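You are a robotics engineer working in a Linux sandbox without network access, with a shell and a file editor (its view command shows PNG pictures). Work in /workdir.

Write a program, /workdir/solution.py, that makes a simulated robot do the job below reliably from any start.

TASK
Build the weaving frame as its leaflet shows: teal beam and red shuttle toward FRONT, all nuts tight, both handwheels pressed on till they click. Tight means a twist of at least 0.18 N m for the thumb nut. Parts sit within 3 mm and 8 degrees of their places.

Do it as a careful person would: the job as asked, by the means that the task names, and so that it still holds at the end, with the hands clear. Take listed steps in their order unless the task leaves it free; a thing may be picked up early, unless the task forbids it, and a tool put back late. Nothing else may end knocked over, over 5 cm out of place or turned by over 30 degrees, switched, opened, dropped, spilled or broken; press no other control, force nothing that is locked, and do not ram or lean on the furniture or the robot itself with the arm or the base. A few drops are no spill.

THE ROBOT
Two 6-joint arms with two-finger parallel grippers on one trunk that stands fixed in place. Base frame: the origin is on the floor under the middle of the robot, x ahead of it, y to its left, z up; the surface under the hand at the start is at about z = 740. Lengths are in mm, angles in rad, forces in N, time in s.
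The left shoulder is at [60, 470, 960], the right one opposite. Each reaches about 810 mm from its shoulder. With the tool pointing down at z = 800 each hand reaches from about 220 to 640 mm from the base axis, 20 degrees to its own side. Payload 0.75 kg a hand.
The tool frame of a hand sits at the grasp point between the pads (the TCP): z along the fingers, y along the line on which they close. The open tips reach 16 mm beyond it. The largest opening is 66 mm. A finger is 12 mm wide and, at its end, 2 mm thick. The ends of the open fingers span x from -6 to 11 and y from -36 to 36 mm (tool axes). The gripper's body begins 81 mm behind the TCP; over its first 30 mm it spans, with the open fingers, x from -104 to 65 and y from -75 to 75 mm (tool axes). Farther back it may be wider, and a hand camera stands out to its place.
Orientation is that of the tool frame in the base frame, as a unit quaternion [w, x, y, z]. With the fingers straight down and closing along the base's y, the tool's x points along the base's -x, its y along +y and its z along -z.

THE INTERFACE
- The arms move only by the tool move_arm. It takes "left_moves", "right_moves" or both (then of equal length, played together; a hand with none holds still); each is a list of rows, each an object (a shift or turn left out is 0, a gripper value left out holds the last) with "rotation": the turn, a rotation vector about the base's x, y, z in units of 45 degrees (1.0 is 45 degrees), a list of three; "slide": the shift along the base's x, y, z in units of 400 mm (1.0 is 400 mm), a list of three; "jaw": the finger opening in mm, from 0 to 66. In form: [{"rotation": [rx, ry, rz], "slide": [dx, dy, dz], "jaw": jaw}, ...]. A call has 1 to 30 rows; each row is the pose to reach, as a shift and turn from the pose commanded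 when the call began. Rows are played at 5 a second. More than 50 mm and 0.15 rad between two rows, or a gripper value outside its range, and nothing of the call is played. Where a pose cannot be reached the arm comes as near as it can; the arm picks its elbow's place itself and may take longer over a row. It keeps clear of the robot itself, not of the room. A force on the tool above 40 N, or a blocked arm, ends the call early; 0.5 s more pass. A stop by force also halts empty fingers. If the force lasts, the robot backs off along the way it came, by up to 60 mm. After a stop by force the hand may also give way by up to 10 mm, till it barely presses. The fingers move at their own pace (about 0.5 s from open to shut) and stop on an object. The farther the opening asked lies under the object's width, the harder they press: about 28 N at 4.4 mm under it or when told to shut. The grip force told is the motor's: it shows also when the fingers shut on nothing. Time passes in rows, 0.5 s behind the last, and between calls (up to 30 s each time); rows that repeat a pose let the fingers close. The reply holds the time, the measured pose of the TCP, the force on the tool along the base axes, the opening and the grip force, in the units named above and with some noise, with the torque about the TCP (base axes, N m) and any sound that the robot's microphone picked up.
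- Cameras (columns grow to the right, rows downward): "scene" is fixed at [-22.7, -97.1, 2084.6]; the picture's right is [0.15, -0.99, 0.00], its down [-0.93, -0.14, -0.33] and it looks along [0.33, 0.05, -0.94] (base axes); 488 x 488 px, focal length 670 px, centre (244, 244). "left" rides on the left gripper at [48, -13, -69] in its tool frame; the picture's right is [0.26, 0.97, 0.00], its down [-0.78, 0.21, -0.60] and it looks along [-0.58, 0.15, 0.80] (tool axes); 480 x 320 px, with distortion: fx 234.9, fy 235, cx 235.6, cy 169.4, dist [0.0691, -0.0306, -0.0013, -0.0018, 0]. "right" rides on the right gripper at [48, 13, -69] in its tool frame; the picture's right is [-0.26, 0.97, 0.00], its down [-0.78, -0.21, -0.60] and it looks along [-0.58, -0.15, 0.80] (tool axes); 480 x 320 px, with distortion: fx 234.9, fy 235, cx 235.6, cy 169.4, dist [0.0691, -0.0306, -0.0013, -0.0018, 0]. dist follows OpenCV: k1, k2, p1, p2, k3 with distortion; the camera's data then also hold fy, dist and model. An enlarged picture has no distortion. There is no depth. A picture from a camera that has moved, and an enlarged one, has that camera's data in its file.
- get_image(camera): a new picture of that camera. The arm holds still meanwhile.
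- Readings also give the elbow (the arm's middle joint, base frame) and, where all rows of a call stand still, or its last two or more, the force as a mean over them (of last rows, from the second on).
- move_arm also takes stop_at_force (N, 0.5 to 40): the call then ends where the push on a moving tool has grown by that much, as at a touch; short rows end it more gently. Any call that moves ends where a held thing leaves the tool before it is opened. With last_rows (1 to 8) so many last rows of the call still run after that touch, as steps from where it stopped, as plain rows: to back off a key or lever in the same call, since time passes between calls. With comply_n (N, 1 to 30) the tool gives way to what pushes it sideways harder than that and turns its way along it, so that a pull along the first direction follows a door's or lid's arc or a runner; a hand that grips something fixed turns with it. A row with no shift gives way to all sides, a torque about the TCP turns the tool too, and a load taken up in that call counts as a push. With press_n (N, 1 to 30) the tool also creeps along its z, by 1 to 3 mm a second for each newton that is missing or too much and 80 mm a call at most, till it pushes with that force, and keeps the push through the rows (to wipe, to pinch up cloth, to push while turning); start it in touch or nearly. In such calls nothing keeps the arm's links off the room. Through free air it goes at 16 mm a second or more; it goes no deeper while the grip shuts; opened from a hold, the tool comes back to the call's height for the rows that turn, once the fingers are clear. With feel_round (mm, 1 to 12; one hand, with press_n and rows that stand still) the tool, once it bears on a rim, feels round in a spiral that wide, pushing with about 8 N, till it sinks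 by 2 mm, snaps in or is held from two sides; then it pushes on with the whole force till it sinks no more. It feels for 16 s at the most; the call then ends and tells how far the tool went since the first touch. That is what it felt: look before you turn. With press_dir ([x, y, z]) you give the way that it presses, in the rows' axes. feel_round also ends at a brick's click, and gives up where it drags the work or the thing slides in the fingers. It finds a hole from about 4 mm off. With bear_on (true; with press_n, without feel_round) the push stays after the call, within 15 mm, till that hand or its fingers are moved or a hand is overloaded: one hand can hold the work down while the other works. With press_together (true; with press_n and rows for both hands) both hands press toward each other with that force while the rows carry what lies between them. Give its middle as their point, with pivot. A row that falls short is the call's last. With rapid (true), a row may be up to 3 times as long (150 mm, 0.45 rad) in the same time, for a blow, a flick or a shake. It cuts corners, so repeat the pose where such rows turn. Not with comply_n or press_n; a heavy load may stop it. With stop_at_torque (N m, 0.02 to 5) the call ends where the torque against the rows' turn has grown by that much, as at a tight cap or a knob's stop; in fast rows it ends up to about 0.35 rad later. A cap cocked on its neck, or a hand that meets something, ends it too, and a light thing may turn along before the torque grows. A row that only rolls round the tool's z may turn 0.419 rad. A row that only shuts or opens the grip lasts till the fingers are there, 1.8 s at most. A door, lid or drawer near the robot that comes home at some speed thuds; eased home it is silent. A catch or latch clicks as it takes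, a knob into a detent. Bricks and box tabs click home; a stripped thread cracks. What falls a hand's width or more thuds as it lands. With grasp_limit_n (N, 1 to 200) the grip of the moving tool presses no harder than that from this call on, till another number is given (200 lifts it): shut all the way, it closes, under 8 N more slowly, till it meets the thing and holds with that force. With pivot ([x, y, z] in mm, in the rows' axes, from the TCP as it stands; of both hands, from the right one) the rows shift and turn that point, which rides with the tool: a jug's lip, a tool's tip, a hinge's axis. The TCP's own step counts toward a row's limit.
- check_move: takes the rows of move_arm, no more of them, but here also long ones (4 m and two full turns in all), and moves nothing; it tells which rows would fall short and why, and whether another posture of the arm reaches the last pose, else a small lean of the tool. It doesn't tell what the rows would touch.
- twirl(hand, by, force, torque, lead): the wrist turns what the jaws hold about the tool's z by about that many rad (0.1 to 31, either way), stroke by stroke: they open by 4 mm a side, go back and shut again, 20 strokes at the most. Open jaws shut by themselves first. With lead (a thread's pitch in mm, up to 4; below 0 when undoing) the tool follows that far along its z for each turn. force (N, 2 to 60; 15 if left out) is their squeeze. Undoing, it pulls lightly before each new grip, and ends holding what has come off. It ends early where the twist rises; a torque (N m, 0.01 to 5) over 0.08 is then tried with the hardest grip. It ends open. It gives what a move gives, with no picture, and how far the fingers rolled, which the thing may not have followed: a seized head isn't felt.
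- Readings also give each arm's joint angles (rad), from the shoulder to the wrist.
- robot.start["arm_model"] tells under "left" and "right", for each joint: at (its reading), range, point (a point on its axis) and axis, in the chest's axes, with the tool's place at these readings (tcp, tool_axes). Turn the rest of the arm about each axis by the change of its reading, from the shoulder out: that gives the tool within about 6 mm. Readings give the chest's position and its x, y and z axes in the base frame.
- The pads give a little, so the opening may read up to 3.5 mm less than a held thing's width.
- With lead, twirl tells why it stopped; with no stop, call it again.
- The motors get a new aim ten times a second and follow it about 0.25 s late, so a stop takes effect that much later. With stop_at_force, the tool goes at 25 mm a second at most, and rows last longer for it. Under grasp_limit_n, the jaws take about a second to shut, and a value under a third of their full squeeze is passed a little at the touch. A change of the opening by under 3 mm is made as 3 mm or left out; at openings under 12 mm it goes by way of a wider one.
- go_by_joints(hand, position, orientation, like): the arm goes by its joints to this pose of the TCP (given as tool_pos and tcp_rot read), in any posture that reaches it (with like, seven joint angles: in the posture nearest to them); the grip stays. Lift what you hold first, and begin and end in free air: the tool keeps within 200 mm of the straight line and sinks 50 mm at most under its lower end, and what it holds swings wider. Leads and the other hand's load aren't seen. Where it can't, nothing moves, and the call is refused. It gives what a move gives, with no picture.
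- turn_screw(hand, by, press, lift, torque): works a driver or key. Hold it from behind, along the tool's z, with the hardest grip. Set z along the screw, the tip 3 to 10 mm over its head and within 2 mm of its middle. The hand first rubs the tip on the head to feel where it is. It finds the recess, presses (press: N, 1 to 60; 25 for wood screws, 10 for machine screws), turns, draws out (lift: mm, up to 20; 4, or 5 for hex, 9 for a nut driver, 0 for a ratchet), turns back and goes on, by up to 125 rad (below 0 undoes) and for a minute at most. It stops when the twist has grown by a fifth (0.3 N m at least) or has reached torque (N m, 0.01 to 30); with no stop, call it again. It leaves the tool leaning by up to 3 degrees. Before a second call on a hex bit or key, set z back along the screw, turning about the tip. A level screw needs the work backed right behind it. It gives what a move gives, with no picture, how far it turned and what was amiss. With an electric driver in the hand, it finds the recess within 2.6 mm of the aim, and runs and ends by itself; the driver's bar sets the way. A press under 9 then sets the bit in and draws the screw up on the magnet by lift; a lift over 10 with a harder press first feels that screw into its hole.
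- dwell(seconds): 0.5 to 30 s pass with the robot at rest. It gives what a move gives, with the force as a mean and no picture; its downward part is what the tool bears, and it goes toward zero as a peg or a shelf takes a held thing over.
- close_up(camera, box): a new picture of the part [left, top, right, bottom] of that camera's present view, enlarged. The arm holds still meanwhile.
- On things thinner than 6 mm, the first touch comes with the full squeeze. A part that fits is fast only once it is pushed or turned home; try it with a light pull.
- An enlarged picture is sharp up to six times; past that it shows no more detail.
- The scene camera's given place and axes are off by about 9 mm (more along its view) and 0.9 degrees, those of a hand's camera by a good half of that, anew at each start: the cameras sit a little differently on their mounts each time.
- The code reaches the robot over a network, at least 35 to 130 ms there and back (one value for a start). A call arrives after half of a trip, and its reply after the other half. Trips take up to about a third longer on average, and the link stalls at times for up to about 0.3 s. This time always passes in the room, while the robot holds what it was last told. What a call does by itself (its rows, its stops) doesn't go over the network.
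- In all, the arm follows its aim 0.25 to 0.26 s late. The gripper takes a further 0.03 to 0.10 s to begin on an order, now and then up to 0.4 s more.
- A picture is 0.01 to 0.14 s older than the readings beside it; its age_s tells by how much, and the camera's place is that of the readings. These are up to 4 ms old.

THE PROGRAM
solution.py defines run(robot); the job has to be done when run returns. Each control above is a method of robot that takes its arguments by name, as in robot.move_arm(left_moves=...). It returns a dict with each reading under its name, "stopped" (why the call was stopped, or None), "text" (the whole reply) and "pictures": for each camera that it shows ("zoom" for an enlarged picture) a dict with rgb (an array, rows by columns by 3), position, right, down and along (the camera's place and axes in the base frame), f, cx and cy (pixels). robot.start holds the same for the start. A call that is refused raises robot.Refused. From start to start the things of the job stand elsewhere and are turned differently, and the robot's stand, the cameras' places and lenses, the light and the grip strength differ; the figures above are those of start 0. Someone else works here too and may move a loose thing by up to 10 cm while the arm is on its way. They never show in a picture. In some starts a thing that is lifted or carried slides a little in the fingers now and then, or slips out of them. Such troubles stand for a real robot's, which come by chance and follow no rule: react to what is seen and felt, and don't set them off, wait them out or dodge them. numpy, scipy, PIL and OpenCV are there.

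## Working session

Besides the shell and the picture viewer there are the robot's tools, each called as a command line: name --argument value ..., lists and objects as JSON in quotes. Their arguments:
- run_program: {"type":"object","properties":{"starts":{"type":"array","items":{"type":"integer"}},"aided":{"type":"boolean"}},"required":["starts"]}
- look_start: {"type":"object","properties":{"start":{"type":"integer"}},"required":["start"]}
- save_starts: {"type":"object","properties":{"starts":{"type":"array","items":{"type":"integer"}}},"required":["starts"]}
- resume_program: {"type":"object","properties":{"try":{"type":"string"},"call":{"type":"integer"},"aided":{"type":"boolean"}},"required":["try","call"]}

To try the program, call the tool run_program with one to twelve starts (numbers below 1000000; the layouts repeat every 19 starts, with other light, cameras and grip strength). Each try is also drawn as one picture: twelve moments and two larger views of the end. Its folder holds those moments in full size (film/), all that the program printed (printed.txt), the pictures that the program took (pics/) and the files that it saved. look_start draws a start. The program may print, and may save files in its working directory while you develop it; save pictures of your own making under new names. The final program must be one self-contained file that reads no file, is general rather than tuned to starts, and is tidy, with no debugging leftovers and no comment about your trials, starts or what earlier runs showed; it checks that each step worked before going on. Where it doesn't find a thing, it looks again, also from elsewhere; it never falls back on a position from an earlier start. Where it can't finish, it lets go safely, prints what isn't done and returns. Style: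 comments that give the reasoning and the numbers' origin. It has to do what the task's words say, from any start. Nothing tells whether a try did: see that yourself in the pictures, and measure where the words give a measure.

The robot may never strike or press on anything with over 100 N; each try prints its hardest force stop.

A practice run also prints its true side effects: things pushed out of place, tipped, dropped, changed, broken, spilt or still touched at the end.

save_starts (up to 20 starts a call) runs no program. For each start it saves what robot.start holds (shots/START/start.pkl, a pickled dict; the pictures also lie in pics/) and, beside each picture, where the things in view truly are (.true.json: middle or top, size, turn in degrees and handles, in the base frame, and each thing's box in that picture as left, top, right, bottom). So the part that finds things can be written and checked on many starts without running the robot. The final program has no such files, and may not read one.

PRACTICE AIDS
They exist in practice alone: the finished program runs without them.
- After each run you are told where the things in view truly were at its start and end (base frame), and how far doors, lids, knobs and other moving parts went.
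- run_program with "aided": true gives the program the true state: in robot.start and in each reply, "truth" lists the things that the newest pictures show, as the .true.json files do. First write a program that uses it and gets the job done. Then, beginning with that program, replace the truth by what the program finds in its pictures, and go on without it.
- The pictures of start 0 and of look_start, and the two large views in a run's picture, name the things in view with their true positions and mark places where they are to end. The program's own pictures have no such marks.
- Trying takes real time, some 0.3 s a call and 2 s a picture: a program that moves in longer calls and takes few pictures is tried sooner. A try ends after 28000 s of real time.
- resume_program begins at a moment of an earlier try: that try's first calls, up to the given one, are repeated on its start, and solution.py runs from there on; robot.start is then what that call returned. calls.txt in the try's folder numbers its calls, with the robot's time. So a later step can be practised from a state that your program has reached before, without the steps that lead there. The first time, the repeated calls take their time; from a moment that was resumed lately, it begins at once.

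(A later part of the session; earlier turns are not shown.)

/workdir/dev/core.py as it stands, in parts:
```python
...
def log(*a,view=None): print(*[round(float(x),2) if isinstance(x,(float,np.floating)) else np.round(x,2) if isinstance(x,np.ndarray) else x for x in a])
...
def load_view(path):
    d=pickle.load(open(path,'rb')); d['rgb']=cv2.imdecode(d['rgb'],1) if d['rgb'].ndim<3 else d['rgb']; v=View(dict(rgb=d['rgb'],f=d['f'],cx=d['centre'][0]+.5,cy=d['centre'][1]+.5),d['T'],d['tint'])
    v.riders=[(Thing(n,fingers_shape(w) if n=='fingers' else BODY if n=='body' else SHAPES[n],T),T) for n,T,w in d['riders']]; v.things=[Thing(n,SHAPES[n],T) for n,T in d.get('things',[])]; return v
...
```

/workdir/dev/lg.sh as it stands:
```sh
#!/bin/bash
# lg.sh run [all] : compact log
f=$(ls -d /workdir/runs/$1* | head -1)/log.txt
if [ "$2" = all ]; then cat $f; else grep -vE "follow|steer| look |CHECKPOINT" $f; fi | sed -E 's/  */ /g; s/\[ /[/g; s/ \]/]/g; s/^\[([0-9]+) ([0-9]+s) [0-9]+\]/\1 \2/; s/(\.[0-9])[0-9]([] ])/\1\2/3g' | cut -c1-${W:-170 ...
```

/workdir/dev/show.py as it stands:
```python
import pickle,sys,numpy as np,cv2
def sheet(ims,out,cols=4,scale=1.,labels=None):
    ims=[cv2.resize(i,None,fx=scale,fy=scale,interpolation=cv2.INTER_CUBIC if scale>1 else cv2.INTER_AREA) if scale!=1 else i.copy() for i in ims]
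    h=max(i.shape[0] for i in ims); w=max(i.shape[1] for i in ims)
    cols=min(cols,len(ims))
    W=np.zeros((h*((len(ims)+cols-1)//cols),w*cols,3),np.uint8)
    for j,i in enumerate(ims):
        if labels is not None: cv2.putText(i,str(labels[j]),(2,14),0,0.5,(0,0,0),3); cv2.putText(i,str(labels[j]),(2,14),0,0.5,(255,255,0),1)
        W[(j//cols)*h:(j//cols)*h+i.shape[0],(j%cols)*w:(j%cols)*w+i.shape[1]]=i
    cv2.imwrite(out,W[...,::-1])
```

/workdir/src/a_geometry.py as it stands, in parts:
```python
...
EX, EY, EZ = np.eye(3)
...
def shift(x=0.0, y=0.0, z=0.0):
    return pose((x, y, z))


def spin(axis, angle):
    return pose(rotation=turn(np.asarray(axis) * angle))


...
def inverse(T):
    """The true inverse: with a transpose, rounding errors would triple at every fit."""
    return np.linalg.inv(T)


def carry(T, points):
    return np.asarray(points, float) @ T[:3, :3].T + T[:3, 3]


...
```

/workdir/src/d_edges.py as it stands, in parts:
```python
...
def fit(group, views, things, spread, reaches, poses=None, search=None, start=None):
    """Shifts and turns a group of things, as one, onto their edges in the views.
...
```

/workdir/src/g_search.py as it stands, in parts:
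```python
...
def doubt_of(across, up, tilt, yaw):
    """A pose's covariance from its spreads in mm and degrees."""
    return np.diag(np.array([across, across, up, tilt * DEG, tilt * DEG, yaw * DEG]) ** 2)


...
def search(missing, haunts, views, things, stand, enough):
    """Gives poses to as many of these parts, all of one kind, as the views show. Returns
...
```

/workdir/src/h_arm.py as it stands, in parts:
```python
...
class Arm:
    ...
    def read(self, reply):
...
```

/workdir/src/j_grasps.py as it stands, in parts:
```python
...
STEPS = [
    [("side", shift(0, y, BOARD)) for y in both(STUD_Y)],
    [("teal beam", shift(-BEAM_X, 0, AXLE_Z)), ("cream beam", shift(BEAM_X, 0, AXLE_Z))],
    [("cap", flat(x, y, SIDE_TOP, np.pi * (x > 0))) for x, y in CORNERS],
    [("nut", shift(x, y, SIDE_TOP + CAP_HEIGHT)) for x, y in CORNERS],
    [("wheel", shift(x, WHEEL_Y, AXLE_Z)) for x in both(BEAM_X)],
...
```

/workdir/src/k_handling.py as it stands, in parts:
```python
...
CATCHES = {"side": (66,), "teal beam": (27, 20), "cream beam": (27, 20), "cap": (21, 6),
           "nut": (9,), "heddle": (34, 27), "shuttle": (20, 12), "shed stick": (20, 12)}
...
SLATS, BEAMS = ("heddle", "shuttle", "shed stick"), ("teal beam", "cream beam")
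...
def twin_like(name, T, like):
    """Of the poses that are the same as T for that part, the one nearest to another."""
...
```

```bash
cd /workdir/dev && W=150 ./lg.sh 060_start83 | awk '$1>=1124 && $1<=1176' | grep -vE 'odd|peck|lowered' | head -30; echo; W=150 ./lg.sh 060_start83 | awk '$1>=1219 && $1<=1229' | head; echo ==77;  W=150 ./lg.sh 060_start77 | awk '$1>=1305' | grep -E 'MOVE|TROUBLE|PLAN|found|SEATED|reached' | cut -c1-130| head -48
```

```text
1124 1716s measure base 16 tries 0 0.6 [-0.06 0.12 -0.1 0.0 0.0 0.1]
1124 1716s SEATED? shed stick [[0.31, 0.28, 0.39, 0.25], [0.28, 0.28, 0.52, 0.27], [0.29, 0.35, 0.5, 0.3], [0.26, 0.37, 0.54, 0.3]]
1124 1716s TROUBLE the shed stick does not sit in its place 
1129 1729s frame 0.68 [0.41 -0.9 0.3 -5.9 -1.3 -9.8]
1129 1729s measure base 16 tries 0 0.69 [-0.09 0.0 0.0 -0.4 -0.1 1.6]
1131 1731s measure shed stick 1 tries 4 0.67 [-0.53 2.5 -0.1 76.3 12.7 -5.9]
1131 1731s MOVE shed stick left 5.66 to [30. 0.] lean [0. 0.26 -0.9]
1133 1734s measure shed stick 1 tries 8 0.72 [1.6 -8.39 -0.2 63.5 10.3 11.2]
1133 1734s TROUBLE the shed stick lies otherwise than planned for 
1137 1740s lagging [-2.4 4.89 -7.95 19.5 18.4 -0.3] [0.9 0.7 0.7 -0.0 1.6 1.1]
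1139 1741s frame 0.82 [-0.45 0.6 0.2 -2.5 -10.5 3.0]
1139 1741s measure base 16 tries 0 0.81 [-0.14 0.0 0.0 -0.2 -0.2 3.9]
1139 1741s MOVE shed stick right 4.96 to [30. 0.] lean [0. -0.26 -0.9]
1142 1749s measure shed stick 1 tries 12 0.49 [-0.36 2.3 0.0 -17.1 -2.5 -0.3]
1142 1749s TROUBLE the shed stick is not where it was 
1147 1759s frame 0.69 [0.44 -0.4 -0.1 -6.3 -0.1 -5.2]
1147 1759s measure base 16 tries 0 0.69 [-0.17 0.2 0.0 -0.3 -0.1 2.1]
1149 1762s found shed stick 0.6 [-8.9 1. 63.6] [0.01 0.01 1.] -80
1149 1762s PLAN [(-80, 12, -77)] [] 1.84
1151 1769s measure base 16 tries 0 0.55 [-0.1 -0.04 -0.0 0.0 -0.1 1.3]
1155 1773s reached [-0.42 0.24 0.7]
1156 1774s drag 0 [-9.81 -0.97 8.3] [-3.4 2.1 1.4] 0.1 19.2
1157 1775s drag 0 [-9.88 -1.01 1.0] [9.7 -5.7 2.5] -0.2 19.2
1158 1776s drag 0 [-6.68 -4.04 -21.8] [13.3 -6.6 -0.0] -0.0 19.2
1159 1777s drag 0 [-5.68 -4.79 -22.6] [13.6 -6.3 0.3] 0.1 19.2
1160 1778s drag 0 [-5.05 -5.27 -19.2] [15.4 -5.1 0.4] 0.4 19.2
1161 1779s drag 0 [-4.9 -5.3 -15.39] [12.12 -2.0 0.0] 0.4 19.2
1162 1780s drag 0 [-4.82 -5.36 -11.4] [12.9 0.4 0.1] 0.5 19.2
1163 1780s drag 0 [-4.62 -5.28 -10.2] [10.9 2.8 0.8] 0.6 19.4
1164 1781s drag 1 [-14.17 -6.47 0.8] [11.2 2.3 -0.0] 0.6 19.4

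1219 1845s measure base 16 tries 0 0.76 [0.62 -0.1 -0.1 -0.0 -0.0 2.0]
1219 1845s SEATED? shuttle [[0.63, 0.27, 0.24, 0.16]]
1219 1845s TROUBLE no way to bring the shed stick to its place 
1225 1891s frame 0.77 [-0.23 0.2 1.1 -2.4 -7.5 -5.8]
1225 1891s measure base 17 tries 0 0.76 [0.01 0.1 0.1 -0.4 -0.2 2.]
1225 1891s TROUBLE no way to bring the shed stick to its place 
1229 1924s frame 0.79 [0.29 0.1 0.4 -3.4 -7.4 -1.0]
1229 1924s measure base 17 tries 0 0.79 [-0.03 0.1 0.1 -0.5 -0.2 1.8]
1229 1924s TROUBLE no way to bring the shed stick to its place 
==77
1305 2074s SEATED? shed stick [[0.29, 0.61, 0.24, 0.28], [0.22, 0.55, 0.32, 0.29]]
1312 2094s SEATED? shed stick [[0.29, 0.6, 0.24, 0.29], [0.23, 0.53, 0.32, 0.29], [0.27, 0.63, 0.24, 0.2]]
1315 2103s SEATED? shed stick [[0.29, 0.6, 0.24, 0.28], [0.23, 0.53, 0.32, 0.29], [0.29, 0.63, 0.24, 0.2], [0.44, 0.68, 0.43, 0.5]
1315 2103s TROUBLE the shed stick does not sit in its place 
1321 2110s found shed stick 0.68 [-76. 21.7 62.4] [0.02 -0. 1.] 67
1321 2110s MOVE shuttle right 5.5 to [-30. 0.] lean [0. 0. -1.]
1328 2119s reached [0.46 -0.26 0.6]
1362 2156s SEATED? shuttle [[0.58, 0.63, 0.2, 0.17]]
1365 2167s SEATED? shuttle [[0.58, 0.62, 0.2, 0.13], [0.17, 0.5, 0.26, 0.33]]
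1371 2181s SEATED? shuttle [[0.63, 0.66, 0.19, 0.17], [0.17, 0.51, 0.27, 0.33], [0.16, 0.42, 0.23, 0.2]]
1373 2183s SEATED? shuttle [[0.63, 0.63, 0.19, 0.13], [0.18, 0.69, 0.28, 0.34], [0.15, 0.65, 0.23, 0.2], [0.15, 0.55, 0.23, 0.2]]
1373 2183s TROUBLE the shuttle does not sit in its place 
1379 2190s found shuttle 0.72 [-97.1 -32.5 64.2] [-0.03 -0. 1.] 69
1379 2190s MOVE shed stick right 5.46 to [30. 0.] lean [0. 0. -1.]
1386 2200s reached [0.3 -1.03 -1.03]
1422 2239s SEATED? shed stick [[0.28, 0.27, 0.47, 0.26]]
1427 2257s SEATED? shed stick [[0.29, 0.27, 0.46, 0.25], [0.21, 0.29, 0.53, 0.24]]
1435 2278s SEATED? shed stick [[0.28, 0.27, 0.47, 0.26], [0.23, 0.3, 0.55, 0.24], [0.27, 0.23, 0.62, 0.2]]
1438 2287s SEATED? shed stick [[0.28, 0.28, 0.47, 0.27], [0.22, 0.3, 0.54, 0.24], [0.29, 0.24, 0.62, 0.2], [0.42, 0.45, 0.75, 0.5]
1438 2287s TROUBLE the shed stick does not sit in its place 
1444 2294s found shed stick 0.72 [-76.3 22.4 61.8] [0.03 -0.0 1.] 67
1444 2294s MOVE shed stick left 5.57 to [30. 0.] lean [0. 0.26 -0.9]
1452 2307s reached [-0.6 2.52 0.08]
1457 2312s reached [-0.76 2.37 0.0]
1496 2347s SEATED? shed stick [[0.8, 0.53, 0.61, 0.49]]
1496 2347s PLAN [(-77, 18, 71)] [] 0.58
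1505 2361s reached [8.1 1.8 -6.7]
1511 2367s reached [8.55 0.76 -8.8]
1517 2374s reached [8.57 0.31 -9.1]
1517 2374s TROUBLE the fingers did not get round the base 
1525 2385s PLAN [(-77, 18, 71)] [] 0.58
1533 2395s reached [7.98 2.72 -8.3]
1539 2402s reached [8.02 1.24 -8.4]
1545 2408s reached [7.85 1.63 -8.4]
1545 2408s TROUBLE the fingers did not get round the base 
1552 2417s PLAN [(-77, 18, 71)] [] 0.58
1560 2427s reached [8.38 1.42 -8.7]
1566 2434s reached [7.69 2.07 -7.2]
1572 2440s reached [8.39 0.57 -9.0]
1572 2440s TROUBLE the fingers did not get round the base 
1579 2449s PLAN [(-77, 18, 71)] [] 0.58
1587 2460s reached [8.29 1.81 -8.5]
1593 2466s reached [8.05 1.23 -9.3]
1599 2473s reached [8.33 0.62 -6.0]
1599 2473s TROUBLE the fingers did not get round the base 
```

```bash
cd /workdir && cat src/g_search.py | sed -n '1,216p'
```

```text
# ======================================================================================
# Searching the pictures for a part: its colour tells where to try, its edges decide.
# ======================================================================================

UPRIGHT, ON_SIDE, ON_OTHER_SIDE, UPSIDE_DOWN = (spin(EX, a * np.pi / 2) for a in (0, 1, -1, 2))
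FLAT_DOWN = [UPRIGHT, spin(EY, np.pi / 2), spin(EY, -np.pi / 2)]
# For each kind: how many there are, the colour to look for, and the ways it can lie.
KINDS = {
    "base": (1, "board", [UPRIGHT]),
    "side": (2, "wood", [UPRIGHT, ON_SIDE]),
    "teal beam": (1, "teal", [UPRIGHT]),
    "cream beam": (1, "cream", [UPRIGHT]),
    "heddle": (1, "wood", FLAT_DOWN[:2]),
    "shuttle": (1, "red", FLAT_DOWN[:2]),
    "shed stick": (1, "walnut", FLAT_DOWN[:2]),
    "wheel": (2, "black", [UPRIGHT, ON_SIDE, ON_OTHER_SIDE]),
    "nut": (4, "brass", [UPRIGHT, UPSIDE_DOWN, ON_SIDE]),
    "cap": (4, "walnut", [UPRIGHT, ON_SIDE, ON_OTHER_SIDE, UPSIDE_DOWN]),
}
# The places that the mat's rack and cradles have for parts; they are tried first.
HOLDERS = {"shuttle": [(-75, -245, 16.7)], "shed stick": [(-28, -245, 16.6)],
           "teal beam": [(27, -245, 22)], "cream beam": [(93, -245, 22)],
           "heddle": [(148, -245, 12.6)], "wheel": [(-134, -150, 23.4), (-134, -220, 23.4)]}
HALF_TURN = spin(EZ, np.pi)
MAT_TOP = Shape([box(both(MAT_HALF[0] - 6), both(MAT_HALF[1] - 6), (-1, 0), "mat")])


def doubt_of(across, up, tilt, yaw):
    """A pose's covariance from its spreads in mm and degrees."""
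    return np.diag(np.array([across, across, up, tilt * DEG, tilt * DEG, yaw * DEG]) ** 2)


def covered(view, stage):
    """The pixels that these things take up, and a little more."""
    mask = np.zeros(view.rgb.shape[:2], np.uint8)
    for thing, T in stage:
        for solid in thing.shape.solids[thing.name in ("mat", "table"):]:
            corners = carry(T, solid.corners)
            if view.depth(corners).min() < 20:
                corners = carry(T, np.linspace(*solid.ends.swapaxes(0, 1), 30).reshape(-1, 3))
            corners = corners[view.depth(corners) >= 20]
            if len(corners):
                pixels = np.rint(view.project(corners)).astype(np.int32)
                cv2.fillConvexPoly(mask, cv2.convexHull(pixels), 1)
    return cv2.dilate(mask, np.ones((3, 3))) > 0


def looks_like(view, material):
    """For each pixel, from 0 to 1, whether it has that material's colour."""
    k = MATERIALS.index(material)
    rgb = cv2.GaussianBlur(view.rgb, (0, 0), 0.8)
    tone, table = chroma(rgb), CHROMAS[MATERIALS.index("table")]
    off = np.linalg.norm(tone - CHROMAS[k], axis=2) / TONE_SPREAD[k]
    if material == "walnut":  # the table is as dark where it is shaded, but yellower
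        off += 6 * ((tone - CHROMAS[k]) @ unit(table - CHROMAS[k]) / 0.27 - 0.15).clip(0)
    # Brightness counts against the mat's: shade takes much away, a gleam adds little.
    light = np.log(rgb.mean(2) + LOG_FLOOR) - BRIGHTNESS[k]
    if view.blue.mean() > 0.02:
        light -= np.log(np.median(rgb[view.blue].mean(1)) + LOG_FLOOR) - BRIGHTNESS[0]
    off = np.hypot(off, np.maximum(light - 0.25, -0.7 - light).clip(0) / 0.12)
    return (1 / (1 + (off / 2) ** 4) * ~view.blue).astype(np.float32)


def lay(name, T, heights):
    """The part at that place, tipped and lowered till it lies as low as it can."""
    shape = SHAPES[name]
    T, middle = T @ pose(shape.middle), shape.middle
    tips = np.arange(-27, 28, 3) * DEG if name == "cap" else [0]
    trials = np.array([nudge(T, np.r_[0, 0, 0, a, b, 0]) @ pose(-middle)
                       for a, b in itertools.product(tips, repeat=2)])
    points = SKINS[name] @ trials[:, :3, :3].swapaxes(1, 2) + trials[:, None, :3, 3]
    lifts = (heights.under(points, 0.0) - points[..., 2]).max(1)
    tipped = np.linalg.norm(gap(trials, T)[:, 3:], axis=1)
    best = np.argmin(lifts + 4 * tipped)
    return shift(z=lifts[best]) @ trials[best]


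def likely_places(name, views, things, heights, count):
    """Poses at which the part would account for colour not accounted for."""
    _, material, rests = KINDS[name]
    shape, cell = SHAPES[name], 3.0
    # The yellow cloth, off the mat's left end, would pass for brass.
    low, high = (-220.0, -400.0), (220.0, 400.0 if name == "nut" else 460.0)
    votes = []
    for view in views:
        taken = covered(view, view.stage(things))
        # Over the mat, anything that is not blue is worth a try; beside it, all is pale wood.
        over_mat = covered(view, [(Thing("mat's top", MAT_TOP), pose())]) & ~view.blue
        telling = np.where(over_mat | (material not in ("wood", "board")), 2, 1)
        vote = np.maximum(telling * looks_like(view, material) - 1, 1.4 * over_mat - 1)
        votes.append(np.dstack([vote * ~taken, ~taken]))
    coloured = np.concatenate([s.corners for s in shape.solids
                               if s.material == MATERIALS.index(material)])
    places = []
    for rest, ground in itertools.product(rests, (4, TABLE_Z + 2) if name == "cap" else (2,)):
        corners = carry(rest, coloured - shape.middle)
        level = (corners[:, 2].max() + corners[:, 2].min()) / 2 - carry(
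            rest, shape.corners - shape.middle)[:, 2].min()
        total = 0
        for view, vote in zip(views, votes):
            laid, seen = from_above(view, level + ground, low, high, cell, vote.astype(np.float32))
            total = total + laid * seen[..., None]
        evidence = (total[..., 0] / (total[..., 1] + 0.7)).astype(np.float32)
        size = int(np.abs(corners).max() * 1.5 / cell) + 5
        scores, yaws = [], np.arange(0, 180, np.clip(400 / shape.radius, 4, 15)) * DEG
        for yaw in yaws:
            inside = np.zeros((2 * size + 1,) * 2, np.uint8)
            cells = carry(spin(EZ, yaw), corners)[:, 1::-1] / cell + size
            cv2.fillConvexPoly(inside, cv2.convexHull(np.rint(cells).astype(np.int32)), 1)
            around = cv2.dilate(inside, np.ones((9, 9))) - cv2.dilate(inside, np.ones((3, 3)))
            kernel = inside / inside.sum() - 0.5 * around / around.sum()
            scores.append(cv2.filter2D(evidence, -1, kernel.astype(np.float32)))
        best, yaw_at = np.max(scores, 0), yaws[np.argmax(scores, 0)]
        for _ in range(count):
            i, j = np.unravel_index(best.argmax(), best.shape)
            if best[i, j] < 0.3:
                break
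            for half in (pose(), HALF_TURN):
                T = flat(*(low + cell * np.array([i, j])), 0, yaw_at[i, j]) @ half @ rest
                places.append(lay(name, T @ pose(-shape.middle), heights))
            cv2.circle(best, (int(j), int(i)), int(min(shape.radius, 35) / cell), -9, -1)
    return places


def best_views(thing, T, views, things, count):
    """The views that show most of a thing at that pose, the nearer the better."""
    points = carry(T, SKINS[thing.name][::1 + len(SKINS[thing.name]) // 60])
    worth = np.zeros(len(views))
    for k, view in enumerate(views):
        depth = view.depth(points)
        inside = view.holds(view.project(points), 3) & (depth > 20)
        if inside.any():
            stage = [(t, P) for t, P in view.stage(things) if t is not thing]
            met = cast(stage, view.T[:3, 3], view.rays(view.project(points[inside])))[0]
            worth[k] = (met > depth[inside] - 3).sum() / len(points) / np.median(depth[inside])
    return [views[k] for k in np.argsort(-worth)[:count] if worth[k] > 0.25 * worth.max()]


def try_at(thing, T, views, things, rough=1.0, riders=()):
    """Fits a part from a rough pose, with the (thing, pose on it) pairs that ride on it.
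    Returns how well the edges show, and the pose."""
    views = best_views(thing, T, views, things, 4)
    if not views:
        return 0.0, T
    loose = thing.name == "cap"
    spread = doubt_of(5 * rough, 4 if loose else 1.5, 12 if loose else 1.5, 8 * rough)
    turns = np.linspace(-1, 1, 7) * rough * 8 / thing.shape.radius
    middle = carry(T, thing.shape.middle) - T[:3, 3]
    search = np.array([np.r_[(x, y, 0) - np.cross(EZ * yaw, middle), 0, 0, yaw] for x, y, yaw in
                       itertools.product(*[np.linspace(-8, 8, 9) * rough] * 2, turns)])
    group, poses = zip((thing, T), *[(rider, T @ on) for rider, on in riders])
    poses, _, merit = fit(group, views, things, spread, (10 * rough, 4.0, 2.5, 1.5), poses, search)
    return merit, poses[0]


ENOUGH = 0.5  # the agreement from which a part counts as seen; wrong poses reach about 0.4
SURE = 0.75  # from here on, a fit needs no second thoughts


# How a fit may have gone wrong, as moves in the part's own frame. Along a side the slots repeat.
# A cap is nearly a plain block, and may lie on its back or lean on something.
MISTAKES = {"side": [shift(x) for x in range(-60, 61, 15)],
            "cap": [shift(z=CAP_HEIGHT / 2) @ spin(EX, (half + lean) * DEG) @ shift(z=-CAP_HEIGHT / 2)
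                    for half in (0, 180) for lean in (-25, 0, 25)]}


def apart(shape, A, B):
    """How far any corner of a shape's box moves from one pose to the other."""
    corners = list(itertools.product(*zip(shape.low, shape.high)))
    return np.linalg.norm(carry(A, corners) - carry(B, corners), axis=1).max()


def overlaps(thing, other):
    """Whether a good part of one thing would lie inside the other."""
    points = carry(inverse(other.T) @ thing.T, 0.7 * SKINS[thing.name] + 0.3 * thing.shape.middle)
    inside = [(points @ solid.normals.T < solid.offsets).all(1) for solid in other.shape.solids]
    return np.any(inside, 0).mean() > 0.3


def search(missing, haunts, views, things, stand, enough):
    """Gives poses to as many of these parts, all of one kind, as the views show. Returns
    the places where something like them shows, but not well enough."""
    name, found, hints = missing[0].name, [], []
    probe = Thing(name, SHAPES[name])
    for rough in (0, 1, 2):
        known, places = [t for t in things if t not in missing] + found, haunts
        if rough:
            heights = Heights(stand, [(t.shape, t.T) for t in known if t.holder is None])
            places = likely_places(name, views, known, heights, len(missing) - len(found) + rough)
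        if rough == 2 and name == "cap":  # a gleam may leave too little colour to tell its heading
            spots = {tuple(np.rint(T[:2, 3] / 20)): T[:2, 3] for T in np.reshape(places, (-1, 4, 4))[::-1] @ pose(probe.shape.middle)}
            places = [lay(name, flat(*spot, 0, yaw * DEG) @ pose(-probe.shape.middle), heights)
                      for spot in spots.values() for yaw in range(0, 360, 36)]
        tries = sorted((try_at(probe, T, views, known, max(rough, 1)) for T in places), key=lambda pair: -pair[0])
        # A second go, from where the first ended, catches parts that were only half met.
        again = []
        for merit, T in tries:
            if 0.3 < merit < (0.95 if name == "cap" else SURE) and all(apart(probe.shape, T, P) > 4 for P in again):
                again.append(T)
        tries += [try_at(probe, T @ mistake, views, known)
                  for T in again[:12] for mistake in MISTAKES.get(name, [pose()])]
        for merit, probe.T in sorted(tries, key=lambda pair: -pair[0]):
            if merit < ENOUGH or len(found) == len(missing):
                break
            if any(overlaps(probe, t) for t in known + found if t.name not in ("mat", "table", "base")):
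                continue
            if rough and merit < enough:
                hints.append(probe.middle)
            else:
                found.append(missing[len(found)])
                found[-1].T = probe.T
                log('found', name, merit, probe.middle.round(1), probe.T[:3, 2], round(yaw_of(probe.T) / DEG))  #DEV
        if len(found) == len(missing):
            return []
    return hints
```

```bash
cd /workdir && grep -n "def grip_for" -A34 src/m_dragging.py; grep -n "^class Dragging" -A75 src/m_dragging.py
```

```text
212:    def grip_for(self, leg, heights):
213-        """The best arm, grasp (in the base's frame) and opening for a drag, or None."""
214-        track, (grasps, price, openings) = self.track(leg), self.handles[leg[1]]
215-        tools = track[:, None] @ grasps
216-        led = tools[-1:].copy()
217-        led[..., :3, 3] += LEAD / STRIDE * (tools[-1] - tools[-2])[:, :3, 3]
218-        tools = np.r_[tools, led].reshape(-1, 4, 4)
219-        clear = heights.clear(tools, np.r_[BODY_SKIN, finger_points(38)], 6.0)
220-        clear[-len(grasps):] = True
221-        choices = []
222-        for arm in (arm for arm in self.bench.arms if arm.load is None):
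223-            cost = np.where(clear, strain(arm, tools), np.inf).reshape(-1, len(grasps)).max(0) + price
224-            rolls = arm.model.joints(tools)[:, 5].reshape(-1, len(grasps))
225-            cost[np.ptp(rolls, axis=0) > np.pi] = np.inf
226-            choices += [(cost.min(), arm, grasps[cost.argmin()], openings[cost.argmin()])]
227-        best = min(choices, key=lambda choice: choice[0])
228-        return best[1:] if np.isfinite(best[0]) else None
229-
230-
231-def thinned(places, headings, cost, cell):
232-    """The cheapest pose in each cell of so many mm, cheapest first."""
233-    order = np.argsort(cost)
234-    cells = np.rint(np.c_[places.real, places.imag, 120 * np.angle(headings)][order] / cell)
235-    return order[np.sort(np.unique(cells @ (1e6, 1e3, 1), return_index=True)[1])]
236-
237-
238-class Dragging(Fastening):
239-    def drag(self, arm, grasp, opening, track):
240-        """Takes the frame by a side and draws it along a track of poses."""
241-        self.travel(arm, arm.model.joints(backed_off(self.base.T @ grasp, HOVER)), opening)
242-        view = arm.look()
243-        if not self.measure_frame(view):
244-            raise Trouble("the frame is not where it was", self.base)
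245-        self.check_mat(view)
246-        self.reach_for(arm, self.base, grasp)
238:class Dragging(Fastening):
239-    def drag(self, arm, grasp, opening, track):
240-        """Takes the frame by a side and draws it along a track of poses."""
241-        self.travel(arm, arm.model.joints(backed_off(self.base.T @ grasp, HOVER)), opening)
242-        view = arm.look()
243-        if not self.measure_frame(view):
244-            raise Trouble("the frame is not where it was", self.base)
245-        self.check_mat(view)
246-        self.reach_for(arm, self.base, grasp)
247-        arm.grip(0)
248-        width = arm.opening
249-        if abs(width - 19.5) > 3:
250-            raise Trouble(f"the fingers shut to {width} mm on the frame", self.base)
251-
252-        def hand():
253-            """The fingertips' place and the heading of their closing line."""
254-            return flat(*carry(arm.tool, PINCH), np.arctan2(arm.tool[1, 1], arm.tool[0, 1]))
255-
256-        held = inverse(self.base.T) @ hand()
257-        marks = track @ held
258-        for _ in range(len(marks) + 12):
259-            # The aim is led on by whatever is missing to the next mark.
260-            misses = gap(hand(), marks)
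261-            nearest = np.linalg.norm(misses[:, :2], axis=1).argmin()
262-            step = misses[min(nearest + 1, len(marks) - 1)] * (1, 1, 0, 0, 0, 1)
263-            pried = arm.opening > width + 2 or np.linalg.norm(arm.force) > 28
264-            log('   drag', nearest, step[[0, 1, 5]] * [1, 1, 1e3], arm.force, arm.torque[2], arm.opening)  #DEV
265-            if pried or np.linalg.norm(step[:2]) < 3:
266-                break
267-            step[2] = np.clip(0.4 * arm.force[2] - 0.4, -2, 2)  # neither lift it nor press it down
268-            tool = inverse(arm.bias) @ nudge(hand(), 0.9 * step) @ inverse(hand()) @ arm.tool
269-            change = arm.model.joints(tool) - arm.q
270-            if arm.spare(arm.aim + change) < -0.02 or arm.jog(change, 2)["stopped"]:
271-                break
272-        arm.ease()
273-        T = hand() @ inverse(held)
274-        self.put_frame(flat(*T[:2, 3], 0, yaw_of(T)))
275-        log('  dragged', gap(track[-1], self.base.T)[[0, 1, 5]] * [1, 1, 1e3])  #DEV
276-        self.let_go(arm, opening)
277-        self.measure(self.frame, [arm.look()], doubt_of(2, 0.15, 0.04, 2))
278-        self.find_frame(arm)
279-        log('  measured', gap(track[-1], self.base.T)[[0, 1, 5]] * [1, 1, 1e3])  #DEV
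```

```bash
cd /workdir/dev && cat > t91.py <<'E'
# slats: merits of the seated pose against perched ones, in the views that were used to confirm
from core import *
import sys
names=sys.argv[2].split(',')
SH={'heddle':6,'shuttle':8,'shed stick':8}
seatT={n:T for step in STEPS for n,T,*_ in step}
for d in sorted(glob.glob(f'/workdir/runs/{sys.argv[1]}*')):
    L=open(d+'/log.txt').read().splitlines(); looks=[]; out=[]
    for l in L:
        m=re.search(r'#(\d+) look (\w+)',l)
        if m: looks.append(int(m.group(1)))
        m=re.search(r'SEATED\? (heddle|shuttle|shed stick) (\[.*)',l)
        if m and m.group(1) in names:
            name=m.group(1); old=eval(m.group(2))
            final=any('SEATED? side' in x and x.split()[0]==l.split()[0] for x in L)
            for n in (looks[-2:] if final else looks[-1:]):
                v=load_view(f'{d}/views/{n:03d}.pkl'); things=v.things
                base=[t for t in things if t.name=='base'][0]; part=[t for t in things if t.name==name][0]
                frame=[base]+[t for t in things if t.name not in('mat','table','base') and t is not part and t.T is not None and (np.abs(carry(inverse(base.T),t.middle)[:2])<(115,100)).all() and t.name not in SLATS]
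                P=fit(frame,[v],things,doubt_of(.7,.15,.04,.3),(6.,3.,1.5))[0]
                for t,T in zip(frame,P): t.T=T
                goal=twin_like(name,base.T@seatT[name],part.T); part.T=goal
                s=SH[name]; r=CATCHES[name][-1]
                H=[goal]+[goal@shift(y=tip*2.5,z=s/2)@spin(EX,tip*s/140) for tip in(1,-1)]+[goal@shift(z=r/2)@spin(EX,tip*r/140) for tip in(1,-1)]
                a=[fit([part],[v],things,doubt_of(1.2,.8,.3,.8),(3.,1.5),[T])[2] for T in H]
                b=[fit([part],[v],things,doubt_of(.8,.4,.15,.3),(2.5,1.5),[T])[2] for T in H[:3]]
                out.append(f"{'F' if final else ''}{n}:"+' '.join(f'{100*x:.0f}' for x in a)+'|'+' '.join(f'{100*x:.0f}' for x in b))
    print(d[-2:],'  '.join(out))
E
python t91.py 060 heddle
```

```text
76 166:43 83 32 21 26|43 75 30  167:36 71 24 17 17|34 69 24  F221:62 61 55 30 25|61 63 36  F222:52 81 74 53 53|57 77 69
77 169:33 21 69 23 18|33 20 66  170:39 33 76 19 18|39 32 68  172:37 28 74 20 18|36 28 64  173:37 27 74 20 23|34 27 70
78 152:84 44 47 34 30|86 42 46  F173:55 52 54 29 33|55 52 54  F174:61 56 52 31 29|60 55 51
79 167:82 43 43 20 17|81 39 40  190:79 67 33 23 24|80 41 28
80 181:86 45 42 18 16|87 40 40  F202:56 51 54 34 33|56 50 54  F203:62 49 46 30 25|62 45 44
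81 168:38 79 33 22 20|37 73 33  169:38 77 27 19 19|37 73 27  171:41 79 34 20 21|39 77 32  172:49 85 35 21 23|46 82 34  F212:54 53 50 28 22|42 54 34  F213:66 65 63 38 35|66 65 56
82 
83 150:36 63 27 16 19|35 65 26  151:34 67 28 19 17|32 65 28  153:36 74 30 22 21|34 68 31  154:37 73 27 20 18|34 67 27
84 148:39 66 32 19 23|37 66 31  149:37 82 31 19 24|36 77 30  151:43 74 33 24 26|41 68 27  211:63 63 40 19 33|59 60 17
85 165:30 70 21 12 16|28 58 19  166:42 81 30 21 23|41 75 29  168:28 70 22 14 17|27 66 21  209:50 74 39 22 26|49 73 28
86 172:80 35 37 18 17|79 33 33  196:63 29 54 23 22|56 29 47
87 166:34 69 35 22 23|33 62 34  167:35 73 25 17 16|35 67 24  169:32 69 25 15 15|29 63 25  170:48 80 38 27 28|46 76 37  F280:50 50 50 23 25|48 50 31  F281:57 57 55 42 40|46 53 44
```

```bash
cd /workdir/dev && python t91.py 060 "shuttle,shed stick" | sed -E 's/\|[0-9]+ [0-9]+ [0-9]+//g' | cut -c1-420
```

```text
76 178:31 62 32 56 33  179:22 72 30 55 28  181:19 54 20 52 17  182:65 71 55 68 48  193:66 73 65 71 64  194:27 74 31 62 33  196:29 74 26 61 31  197:69 81 58 64 54  208:70 63 58 66 52  209:73 31 35 29 31  218:73 69 71 65 67  219:77 48 42 35 34  F221:75 73 70 76 71  F222:70 64 62 61 59  F221:73 43 68 46 54  F222:50 47 49 47 48
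77 190:18 77 22 46 25  191:30 70 20 61 27  193:24 77 26 50 33  194:39 87 49 82 41  207:72 64 71 63 69  208:24 26 83 26 69  210:26 27 80 34 66  211:52 44 79 47 71  226:29 79 22 60 24  227:22 77 24 56 32  229:27 70 22 63 24  230:45 73 32 71 43  241:56 59 33 66 20  242:17 21 27 49 25  244:16 22 27 30 23  245:15 22 28 56 23  256:28 23 75 27 46  257:21 23 76 29 54  259:27 19 68 23 62  260:42 51 79 43 72  271:80 52 69 52 5
78 161:65 51 49 43 43  170:30 33 32 39 31  171:70 38 33 36 30  F173:83 80 86 83 85  F174:80 80 79 79 80  175:75 47 47 31 31  175:0 0 0 0 0
79 176:27 36 23 26 34  177:79 45 37 27 31  186:78 36 38 39 34  190:66 61 49 57 46  190:0 0 0 19 0  191:72 38 33 40 34
80 190:0 0 33 29 0  191:76 35 31 37 31  200:60 48 41 44 39  F202:90 91 85 89 86  F203:82 76 81 78 82  204:78 45 37 29 26  204:0 0 0 0 0
81 181:77 51 63 47 60  194:21 25 68 26 50  195:33 31 56 35 51  197:46 43 77 45 64  198:25 24 61 19 48  209:50 36 33 42 42  210:73 48 32 32 29  F212:90 90 85 90 87  F213:50 55 40 55 46  214:73 49 35 30 28  214:0 0 0 0 0
82 
83 165:31 21 44 27 38  166:27 24 67 29 51  168:28 38 60 35 50  169:27 36 61 37 53  188:64 34 35 28 24
84 162:26 28 59 35 61  163:29 26 78 30 70  165:65 46 82 42 72  166:28 26 78 28 68  177:18 65 31 57 36  178:21 70 23 51 21  180:32 75 44 71 47  181:64 70 59 59 40  192:58 57 54 59 46  193:80 42 38 43 35  206:62 53 54 50 46  207:73 49 46 33 32  211:81 32 76 35 62  212:45 20 24 16 20  212:0 0 0 0 0
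85 177:37 53 16 36 22  178:21 89 27 80 29  180:35 86 36 84 35  181:63 65 34 61 34  196:83 42 45 41 39  205:65 37 35 24 25  209:0 0 9 50 0  209:69 54 49 40 36
86 181:65 36 42 28 23  190:0 0 0 12 4  191:87 44 36 34 35  196:63 51 68 40 67  197:73 47 42 28 27  197:0 0 0 0 0
87 181:71 65 65 64 65  182:80 49 33 25 28  191:30 61 22 38 25  192:35 60 33 54 34  194:27 71 24 61 27  195:30 60 22 47 22  206:69 69 72 63 72  207:32 28 65 30 51  209:29 32 78 33 58  210:23 22 56 20 53  223:44 52 37 47 35  224:32 63 29 53 35  227:43 64 33 55 37  228:42 66 32 55 39  245:34 26 63 32 55  246:35 29 68 31 63  248:32 34 80 31 75  249:23 22 58 24 55  263:44 38 54 36 48  264:32 30 66 31 57  266:40 31 66 39 5
```

```bash
cd /workdir && grep -n "handles" -B2 -A6 src/m_dragging.py | sed -n '1,75p'; grep -n "balks" src/*.py
```

```text
78-
79-    def _list_drags(self):
80:        self.handles, paths, wrists, reaches, spots = [], [], [], [], []
81-        for side in (part for part in self.bench.frame if part.name == "side"):
82-            heights = self.bench.heights(self.bench.loose + [side])
83-            for x in HANDLES:
84-                tools = side.T @ np.array([g[0] for g in grasps_at((x, 0, 33), EY, 20, ASLANT)])
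85-                cost, openings = squeeze(tools, 20, heights)
86-                wrist, reach = self.wrists(tools)
87-                reach[np.isinf(cost)] = 0
88-                for angle, share in itertools.product(range(0, 360, 30), (-1, 0, 1)):
89:                    self.handles.append((self.to_base @ tools, cost, openings))
90-                    spots.append(planar(carry(self.to_base @ side.T, (x, 0, 0))))
91-                    paths.append(drag_path(spots[-1], np.exp(1j * angle * DEG), share))
92-                    wrists.append(wrist[::2])
93-                    reaches.append(np.maximum(reach[::2], reach[1::2]))
94-        self.paths, self.grips, self.reaches = np.array(paths), np.array(wrists), np.array(reaches)
95-        self.spots = np.array(spots)
--
212-    def grip_for(self, leg, heights):
213-        """The best arm, grasp (in the base's frame) and opening for a drag, or None."""
214:        track, (grasps, price, openings) = self.track(leg), self.handles[leg[1]]
215-        tools = track[:, None] @ grasps
216-        led = tools[-1:].copy()
217-        led[..., :3, 3] += LEAD / STRIDE * (tools[-1] - tools[-2])[:, :3, 3]
218-        tools = np.r_[tools, led].reshape(-1, 4, 4)
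219-        clear = heights.clear(tools, np.r_[BODY_SKIN, finger_points(38)], 6.0)
220-        clear[-len(grasps):] = True
src/k_handling.py:44:        self.balks = []  # the arm, the seat and the frame's pose wherever a part did not go in
src/l_fastening.py:121:                       for balk in self.balks)
src/n_job.py:61:            self.balks.append((arm, seat, self.base.T))
src/n_job.py:63:            self.balks.pop()
```

```bash
cd /workdir && cat src/l_fastening.py
```

```text
# ======================================================================================
# Tightening the nuts and pressing the wheels on.
# ======================================================================================

STROKE = 2.7  # the last joint rolls so far to either side
PITCH = 1.0  # a nut was seen to sink 0.86 mm in a stroke of 5.4 rad
# N m beyond the joints' friction: a third over the 0.18 asked for. The fingers slip over the
# nut's flats at about 0.45, which bounds the twist.
TIGHT = 0.24
# Where a hand can hold the frame down against a push on the rear wheel, in the base's frame,
# and at what cost; from the far side's top there is less leverage against tipping.
HOLD_DOWN = [((30, 15, BOARD), 0.0), ((30, 35, BOARD), 0.1), ((15.5, STUD_Y, SIDE_TOP), 0.5)]
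LEANING = np.array([spin(EZ, azimuth * DEG) @ spin(EY, lean * DEG) @ spin(EZ, roll * DEG) @ DOWN
                    for lean in (0, 15, 30, 45, 55) for roll in range(0, 360, 30)
                    for azimuth in range(0, 360, 20 if lean else 360)])
HOLD = 24.0  # N; with the push that it takes up, it stays well under the robot's stop at 40
TIPS = PINCH + 3 * EZ
SHUT_HAND = np.r_[BODY_SKIN, finger_points(0)]


def touches(arm, spots, way, within, heights, alone=True):
    """The cheapest pose with the shut fingertips 8 mm short of one of these (point, cost)
    spots, pointing within so many degrees of the way to press. Returns cost and pose."""
    turns = LEANING[LEANING[:, :3, 2] @ way > np.cos(within * DEG)] @ pose(-TIPS)
    tools = np.concatenate([pose(point - 8 * way) @ turns for point, _ in spots])
    cost = strain(arm, tools) + np.repeat([price for _, price in spots], len(turns))
    able = np.isfinite(cost)
    able[able] = heights.clear(tools[able], SHUT_HAND, 3.5) & heights.clear(tools[able], BODY_SKIN, 12.0)
    if not alone:
        # The other hand has yet to come 25 mm nearer.
        apart = np.minimum(*[arm.off_other(backed_off(tools[able], off), SHUT_HAND) for off in (0, HOVER)])
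        apart = np.minimum(apart, arm.off_other_arm(arm.model.joints(tools[able])) - 75)
        cost[able] += np.where(apart > 35, np.clip(1 - apart / 80, 0, 1), np.inf)
    cost[~able] = np.inf
    return cost.min(), tools[cost.argmin()]


def clicked(arm):
    """Whether the last thing heard was a wheel going home, not one coming off."""
    return arm.heard[-1:] in (["snap"], ["click"])


class Fastening(Handling):
    def stroke(self, arm):
        """Turns the nut that is between the fingers. Returns whether the twist ended it."""
        at = inverse(NUT_TWIRL)[:3, 3]
        aims, start = [], arm.q
        for angle in np.linspace(0, STROKE - arm.rolled, int((STROKE - arm.rolled) / 0.14) + 2)[1:]:
            # The nut is 3 mm off the last joint's axis; the wrist leans to make up for that.
            q = start - arm.side * angle * np.eye(6)[5]
            tools = arm.model.tool(np.r_[[start, q], q + 1e-5 * np.eye(6)[3:5]])
            spots = (tools @ pose(at))[:, :2, 3]
            q[3:5] += np.linalg.solve((spots[2:] - spots[1]).T / 1e-5, spots[0] - spots[1])
            aims.append(arm.aim + q - start)
        return "torque" in (arm.play(aims, stop_at_torque=TIGHT)["stopped"] or "")

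    def start_nut(self, arm, seat):
        """The first stroke, with the nut still in the hand."""
        nut = arm.load
        if arm.tool[2, 2] < -np.cos(4 * DEG):
            self.stroke(arm)
        self.release(arm, 40)
        self.put_in(nut, seat)

    def tighten(self, seat):
        """Runs a nut down its stud, stroke by stroke, and tightens it."""
        nut = seat.part
        tools = nut.T @ GRASPS["nut"].twins @ NUT_TWIRL
        arm = min(self.arms, key=lambda arm: np.linalg.norm(arm.tool[:3, 3] - tools[0, :3, 3])
                  + 1e3 * (arm.reaches(tools).max() < 0))
        if np.linalg.norm(arm.tool[:3, 3] - tools[0, :3, 3]) > 12:
            tool = tools[strain(arm, tools).argmin()]
            self.travel(arm, arm.model.joints(backed_off(tool, HOVER)), 40)
            self.measure_frame(arm.look())
            self.reach_for(arm, nut, inverse(nut.T) @ tool)
        stops = 0
        for _ in range(16):
            arm.roll(-STROKE - arm.rolled)
            height = self.nut_height(arm, seat)
            goal = twin_like("nut", nut.T, arm.tool @ inverse(NUT_TWIRL)) @ NUT_TWIRL
            if size_of(gap(arm.tool, goal))[1] > 2.5:
                arm.line(shift(z=1.5) @ goal, pace=8)
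            for _ in range(5):
                miss = carry(goal, PINCH) - carry(arm.tool, PINCH)
                if np.linalg.norm(miss * (1, 1, 0.5)) < 1:
                    break
                arm.steer(goal, PINCH, rise=miss[2] > 2)
            arm.grip(0)
            if abs(arm.opening - 25) > 3:
                raise Trouble(f"the fingers shut to {arm.opening} mm on the nut", nut)
            stops = stops + 1 if self.stroke(arm) else 0
            log('  stroke', height, arm.rolled, stops, arm.torque[2], arm.force, arm.opening)  #DEV
            arm.grip(40)
            nut.T = shift(z=-np.clip(height, 0, PITCH * STROKE / np.pi)) @ nut.T
            # Gleaming brass may look too near; then it is enough that it will not turn again.
            if stops > 1 and arm.rolled < 1 - STROKE or stops and self.nut_height(arm, seat) < 1.5:
                nut.T, seat.done = self.base.T @ seat.T, True
                return self.let_go(arm, 40)
        raise Trouble("a nut does not come tight", nut)

    def nut_height(self, arm, seat):
        """Measures how far a nut stands above its seat."""
        view, nut = arm.look(), seat.part
        self.measure_frame(view)
        shows = self.measure([nut], [view], doubt_of(1, 1.5, 0.3, 0.3), 4)
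        off = (inverse(self.base.T @ seat.T) @ nut.T)[:3, 3]
        if not shows or np.linalg.norm(off[:2]) > 5:
            raise Trouble("a nut is not on its stud", nut)
        nut.T = pose(nut.T[:3, 3])
        return off[2]

    def hold_spots(self, seat):
        return [(carry(self.base.T, np.array(point) * (np.sign(seat.T[0, 3]), 1, 1)), cost)
                for point, cost in HOLD_DOWN]

    def hindrance(self, arm, seat):
        """What a seat costs an arm beyond its own reach: its failures with the frame standing
        as it does, and for a wheel the room before the stub and the other hand's help."""
        failures = sum(balk[:2] == (arm, seat) and apart(self.base.shape, balk[2], self.base.T) < 15
                       for balk in self.balks)
        cost = 0.7 * failures if failures < 3 else np.inf
        if seat.name != "wheel":
            return cost
        heights = self.heights([part for part in self.loose if part.name == "wheel" and self.at_seat(part, seat)])
        if not heights.clear(np.array([self.base.T @ shift(y=-APPROACH) @ seat.T]), SKINS["wheel"], 3.5)[0]:
            return np.inf
        return cost + touches(arm.other, self.hold_spots(seat), -EZ, 35, heights)[0]

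    def hold_down(self, arm, seat):
        """The frame slides at 9 N and a wheel takes up to 25, so one hand bears down on it."""
        cost, tool = touches(arm, self.hold_spots(seat), -EZ, 35, self.heights(), alone=False)
        if not np.isfinite(cost):
            raise Trouble(f"the {arm.name} hand has no room to hold the frame")
        arm.grip(0)
        self.travel(arm, arm.model.joints(backed_off(tool, HOVER)), alone=False)
        arm.line(tool, shift(z=-8) @ tool, pace=10)
        arm.jog(arm.q + slack(arm.q)[0] + arm.leads(TIPS, -HOLD * EZ) - arm.aim, 6)
        log('  holding', arm.force, gap(tool, arm.tool) * [1, 1, 1, 1e3, 1e3, 1e3])  #DEV

    def shove(self, arm, goal):
        """Pushes the wheel toward the frame, harder each time, till it clicks. It is rocked, so
        that it does not jam, and the hand that holds the frame takes up half of the push."""
        wheel, other, way = arm.load, arm.other, self.base.T[:3, 1]
        time, holding, last = np.arange(1, 17)[:, None] / 16, other.aim, 0.0
        rocking = np.sin(np.pi * time) * (np.sin(4 * np.pi * time) * self.base.T[:3, 0]
                                          + np.cos(4 * np.pi * time) * EZ)
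        for force in (12, 18, 23, 27, 30, 1):
            short = gap(wheel.world, goal)[:3] @ way
            if force > 1 and (clicked(arm) or short < -6):  # beyond its seat, the frame is sliding
                continue
            anchor = pose(wheel.world[:3, 3] + way * max(short, 0), goal[:3, :3])
            poses = np.array([nudge(anchor, np.r_[0, 0, 0, 0.035 * (force > 1) * rock]) for rock in rocking])
            path = arm.model.joints(inverse(arm.bias) @ poses @ inverse(wheel.T))
            forces = (last + (force - last) * np.minimum(2.5 * time, 1)) * way
            last = force
            stopped = arm.play(arm.aims(path, np.zeros(6))[0] + arm.leads(wheel.T[:3, 3], forces),
                               others=holding + other.leads(TIPS, -0.45 * forces))["stopped"]
            log('  shoved', force, arm.heard, arm.force, other.force, gap(goal, wheel.world) * [1, 1, 1, 1e3, 1e3, 1e3])  #DEV
            if stopped:
                arm.ease()
                other.ease()
                break

    def push_on(self, move):
        """Pushes the wheel that is in the hand on its stub."""
        arm, wheel, seat = move.arm, move.part, move.seat
        goal, opening = self.best_twin(arm, self.base.T @ seat.T, -APPROACH * self.base.T[:3, 1])

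        def short_by(distance):
            return twin_like("wheel", self.base.T @ shift(y=-distance) @ seat.T, goal)

        def off():
            return (inverse(self.base.T @ seat.T) @ wheel.world)[:3, 3]

        if not self.at_seat(wheel, seat):
            self.travel(arm, arm.model.joints(short_by(APPROACH) @ inverse(wheel.T)))
        self.hold_down(arm.other, seat)
        for _ in range(4):
            arm.home_in(pose(self.base.T[:3, 1] * (-22 - off()[1])) @ arm.tool, 4)
            view, arm.heard = arm.look(), []
            self.check_load(arm, [view])
            if not self.measure_frame(view):
                log('  frame unseen')  #DEV
            arm.home_in(short_by(16.5) @ inverse(wheel.T), 2, 2)
            for _ in range(9):
                if off()[1] > -10.5:
                    break
                # It is led on only while in line; the shoulder cannot do better than 1.5 mm.
                onward, level = 2.5 * (np.hypot(off()[0], off()[2] / 2) < 1), off()[2] * (abs(off()[2]) < 1.5)
                arm.steer(shift(z=level) @ short_by(-off()[1] - onward) @ inverse(wheel.T),
                          wheel.T[:3, 3], rise=True)
            log('  touched', off(), arm.force)  #DEV
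            arm.feel_in(wheel.T[:3, 3], self.base.T[:3, 1])
            if off()[1] > -9:
                self.shove(arm, short_by(0))
            log('  pushed', arm.heard, off(), arm.force)  #DEV
            if clicked(arm) or off()[1] > 6:
                break
        if not clicked(arm):
            arm.home_in(pose(self.base.T[:3, 1] * -30) @ arm.tool, 4)
            raise Trouble("the wheel does not click on its stub")
        self.let_go(arm, opening + 6)
        if clicked(arm):
            self.put_in(wheel, seat)
        arm.other.ease()
        arm.other.home_in(shift(z=HOVER + 15) @ arm.other.tool, 6)
        if not seat.done:
            raise Trouble("the wheel came off again", wheel)
        self.confirm(arm, wheel, seat)
```

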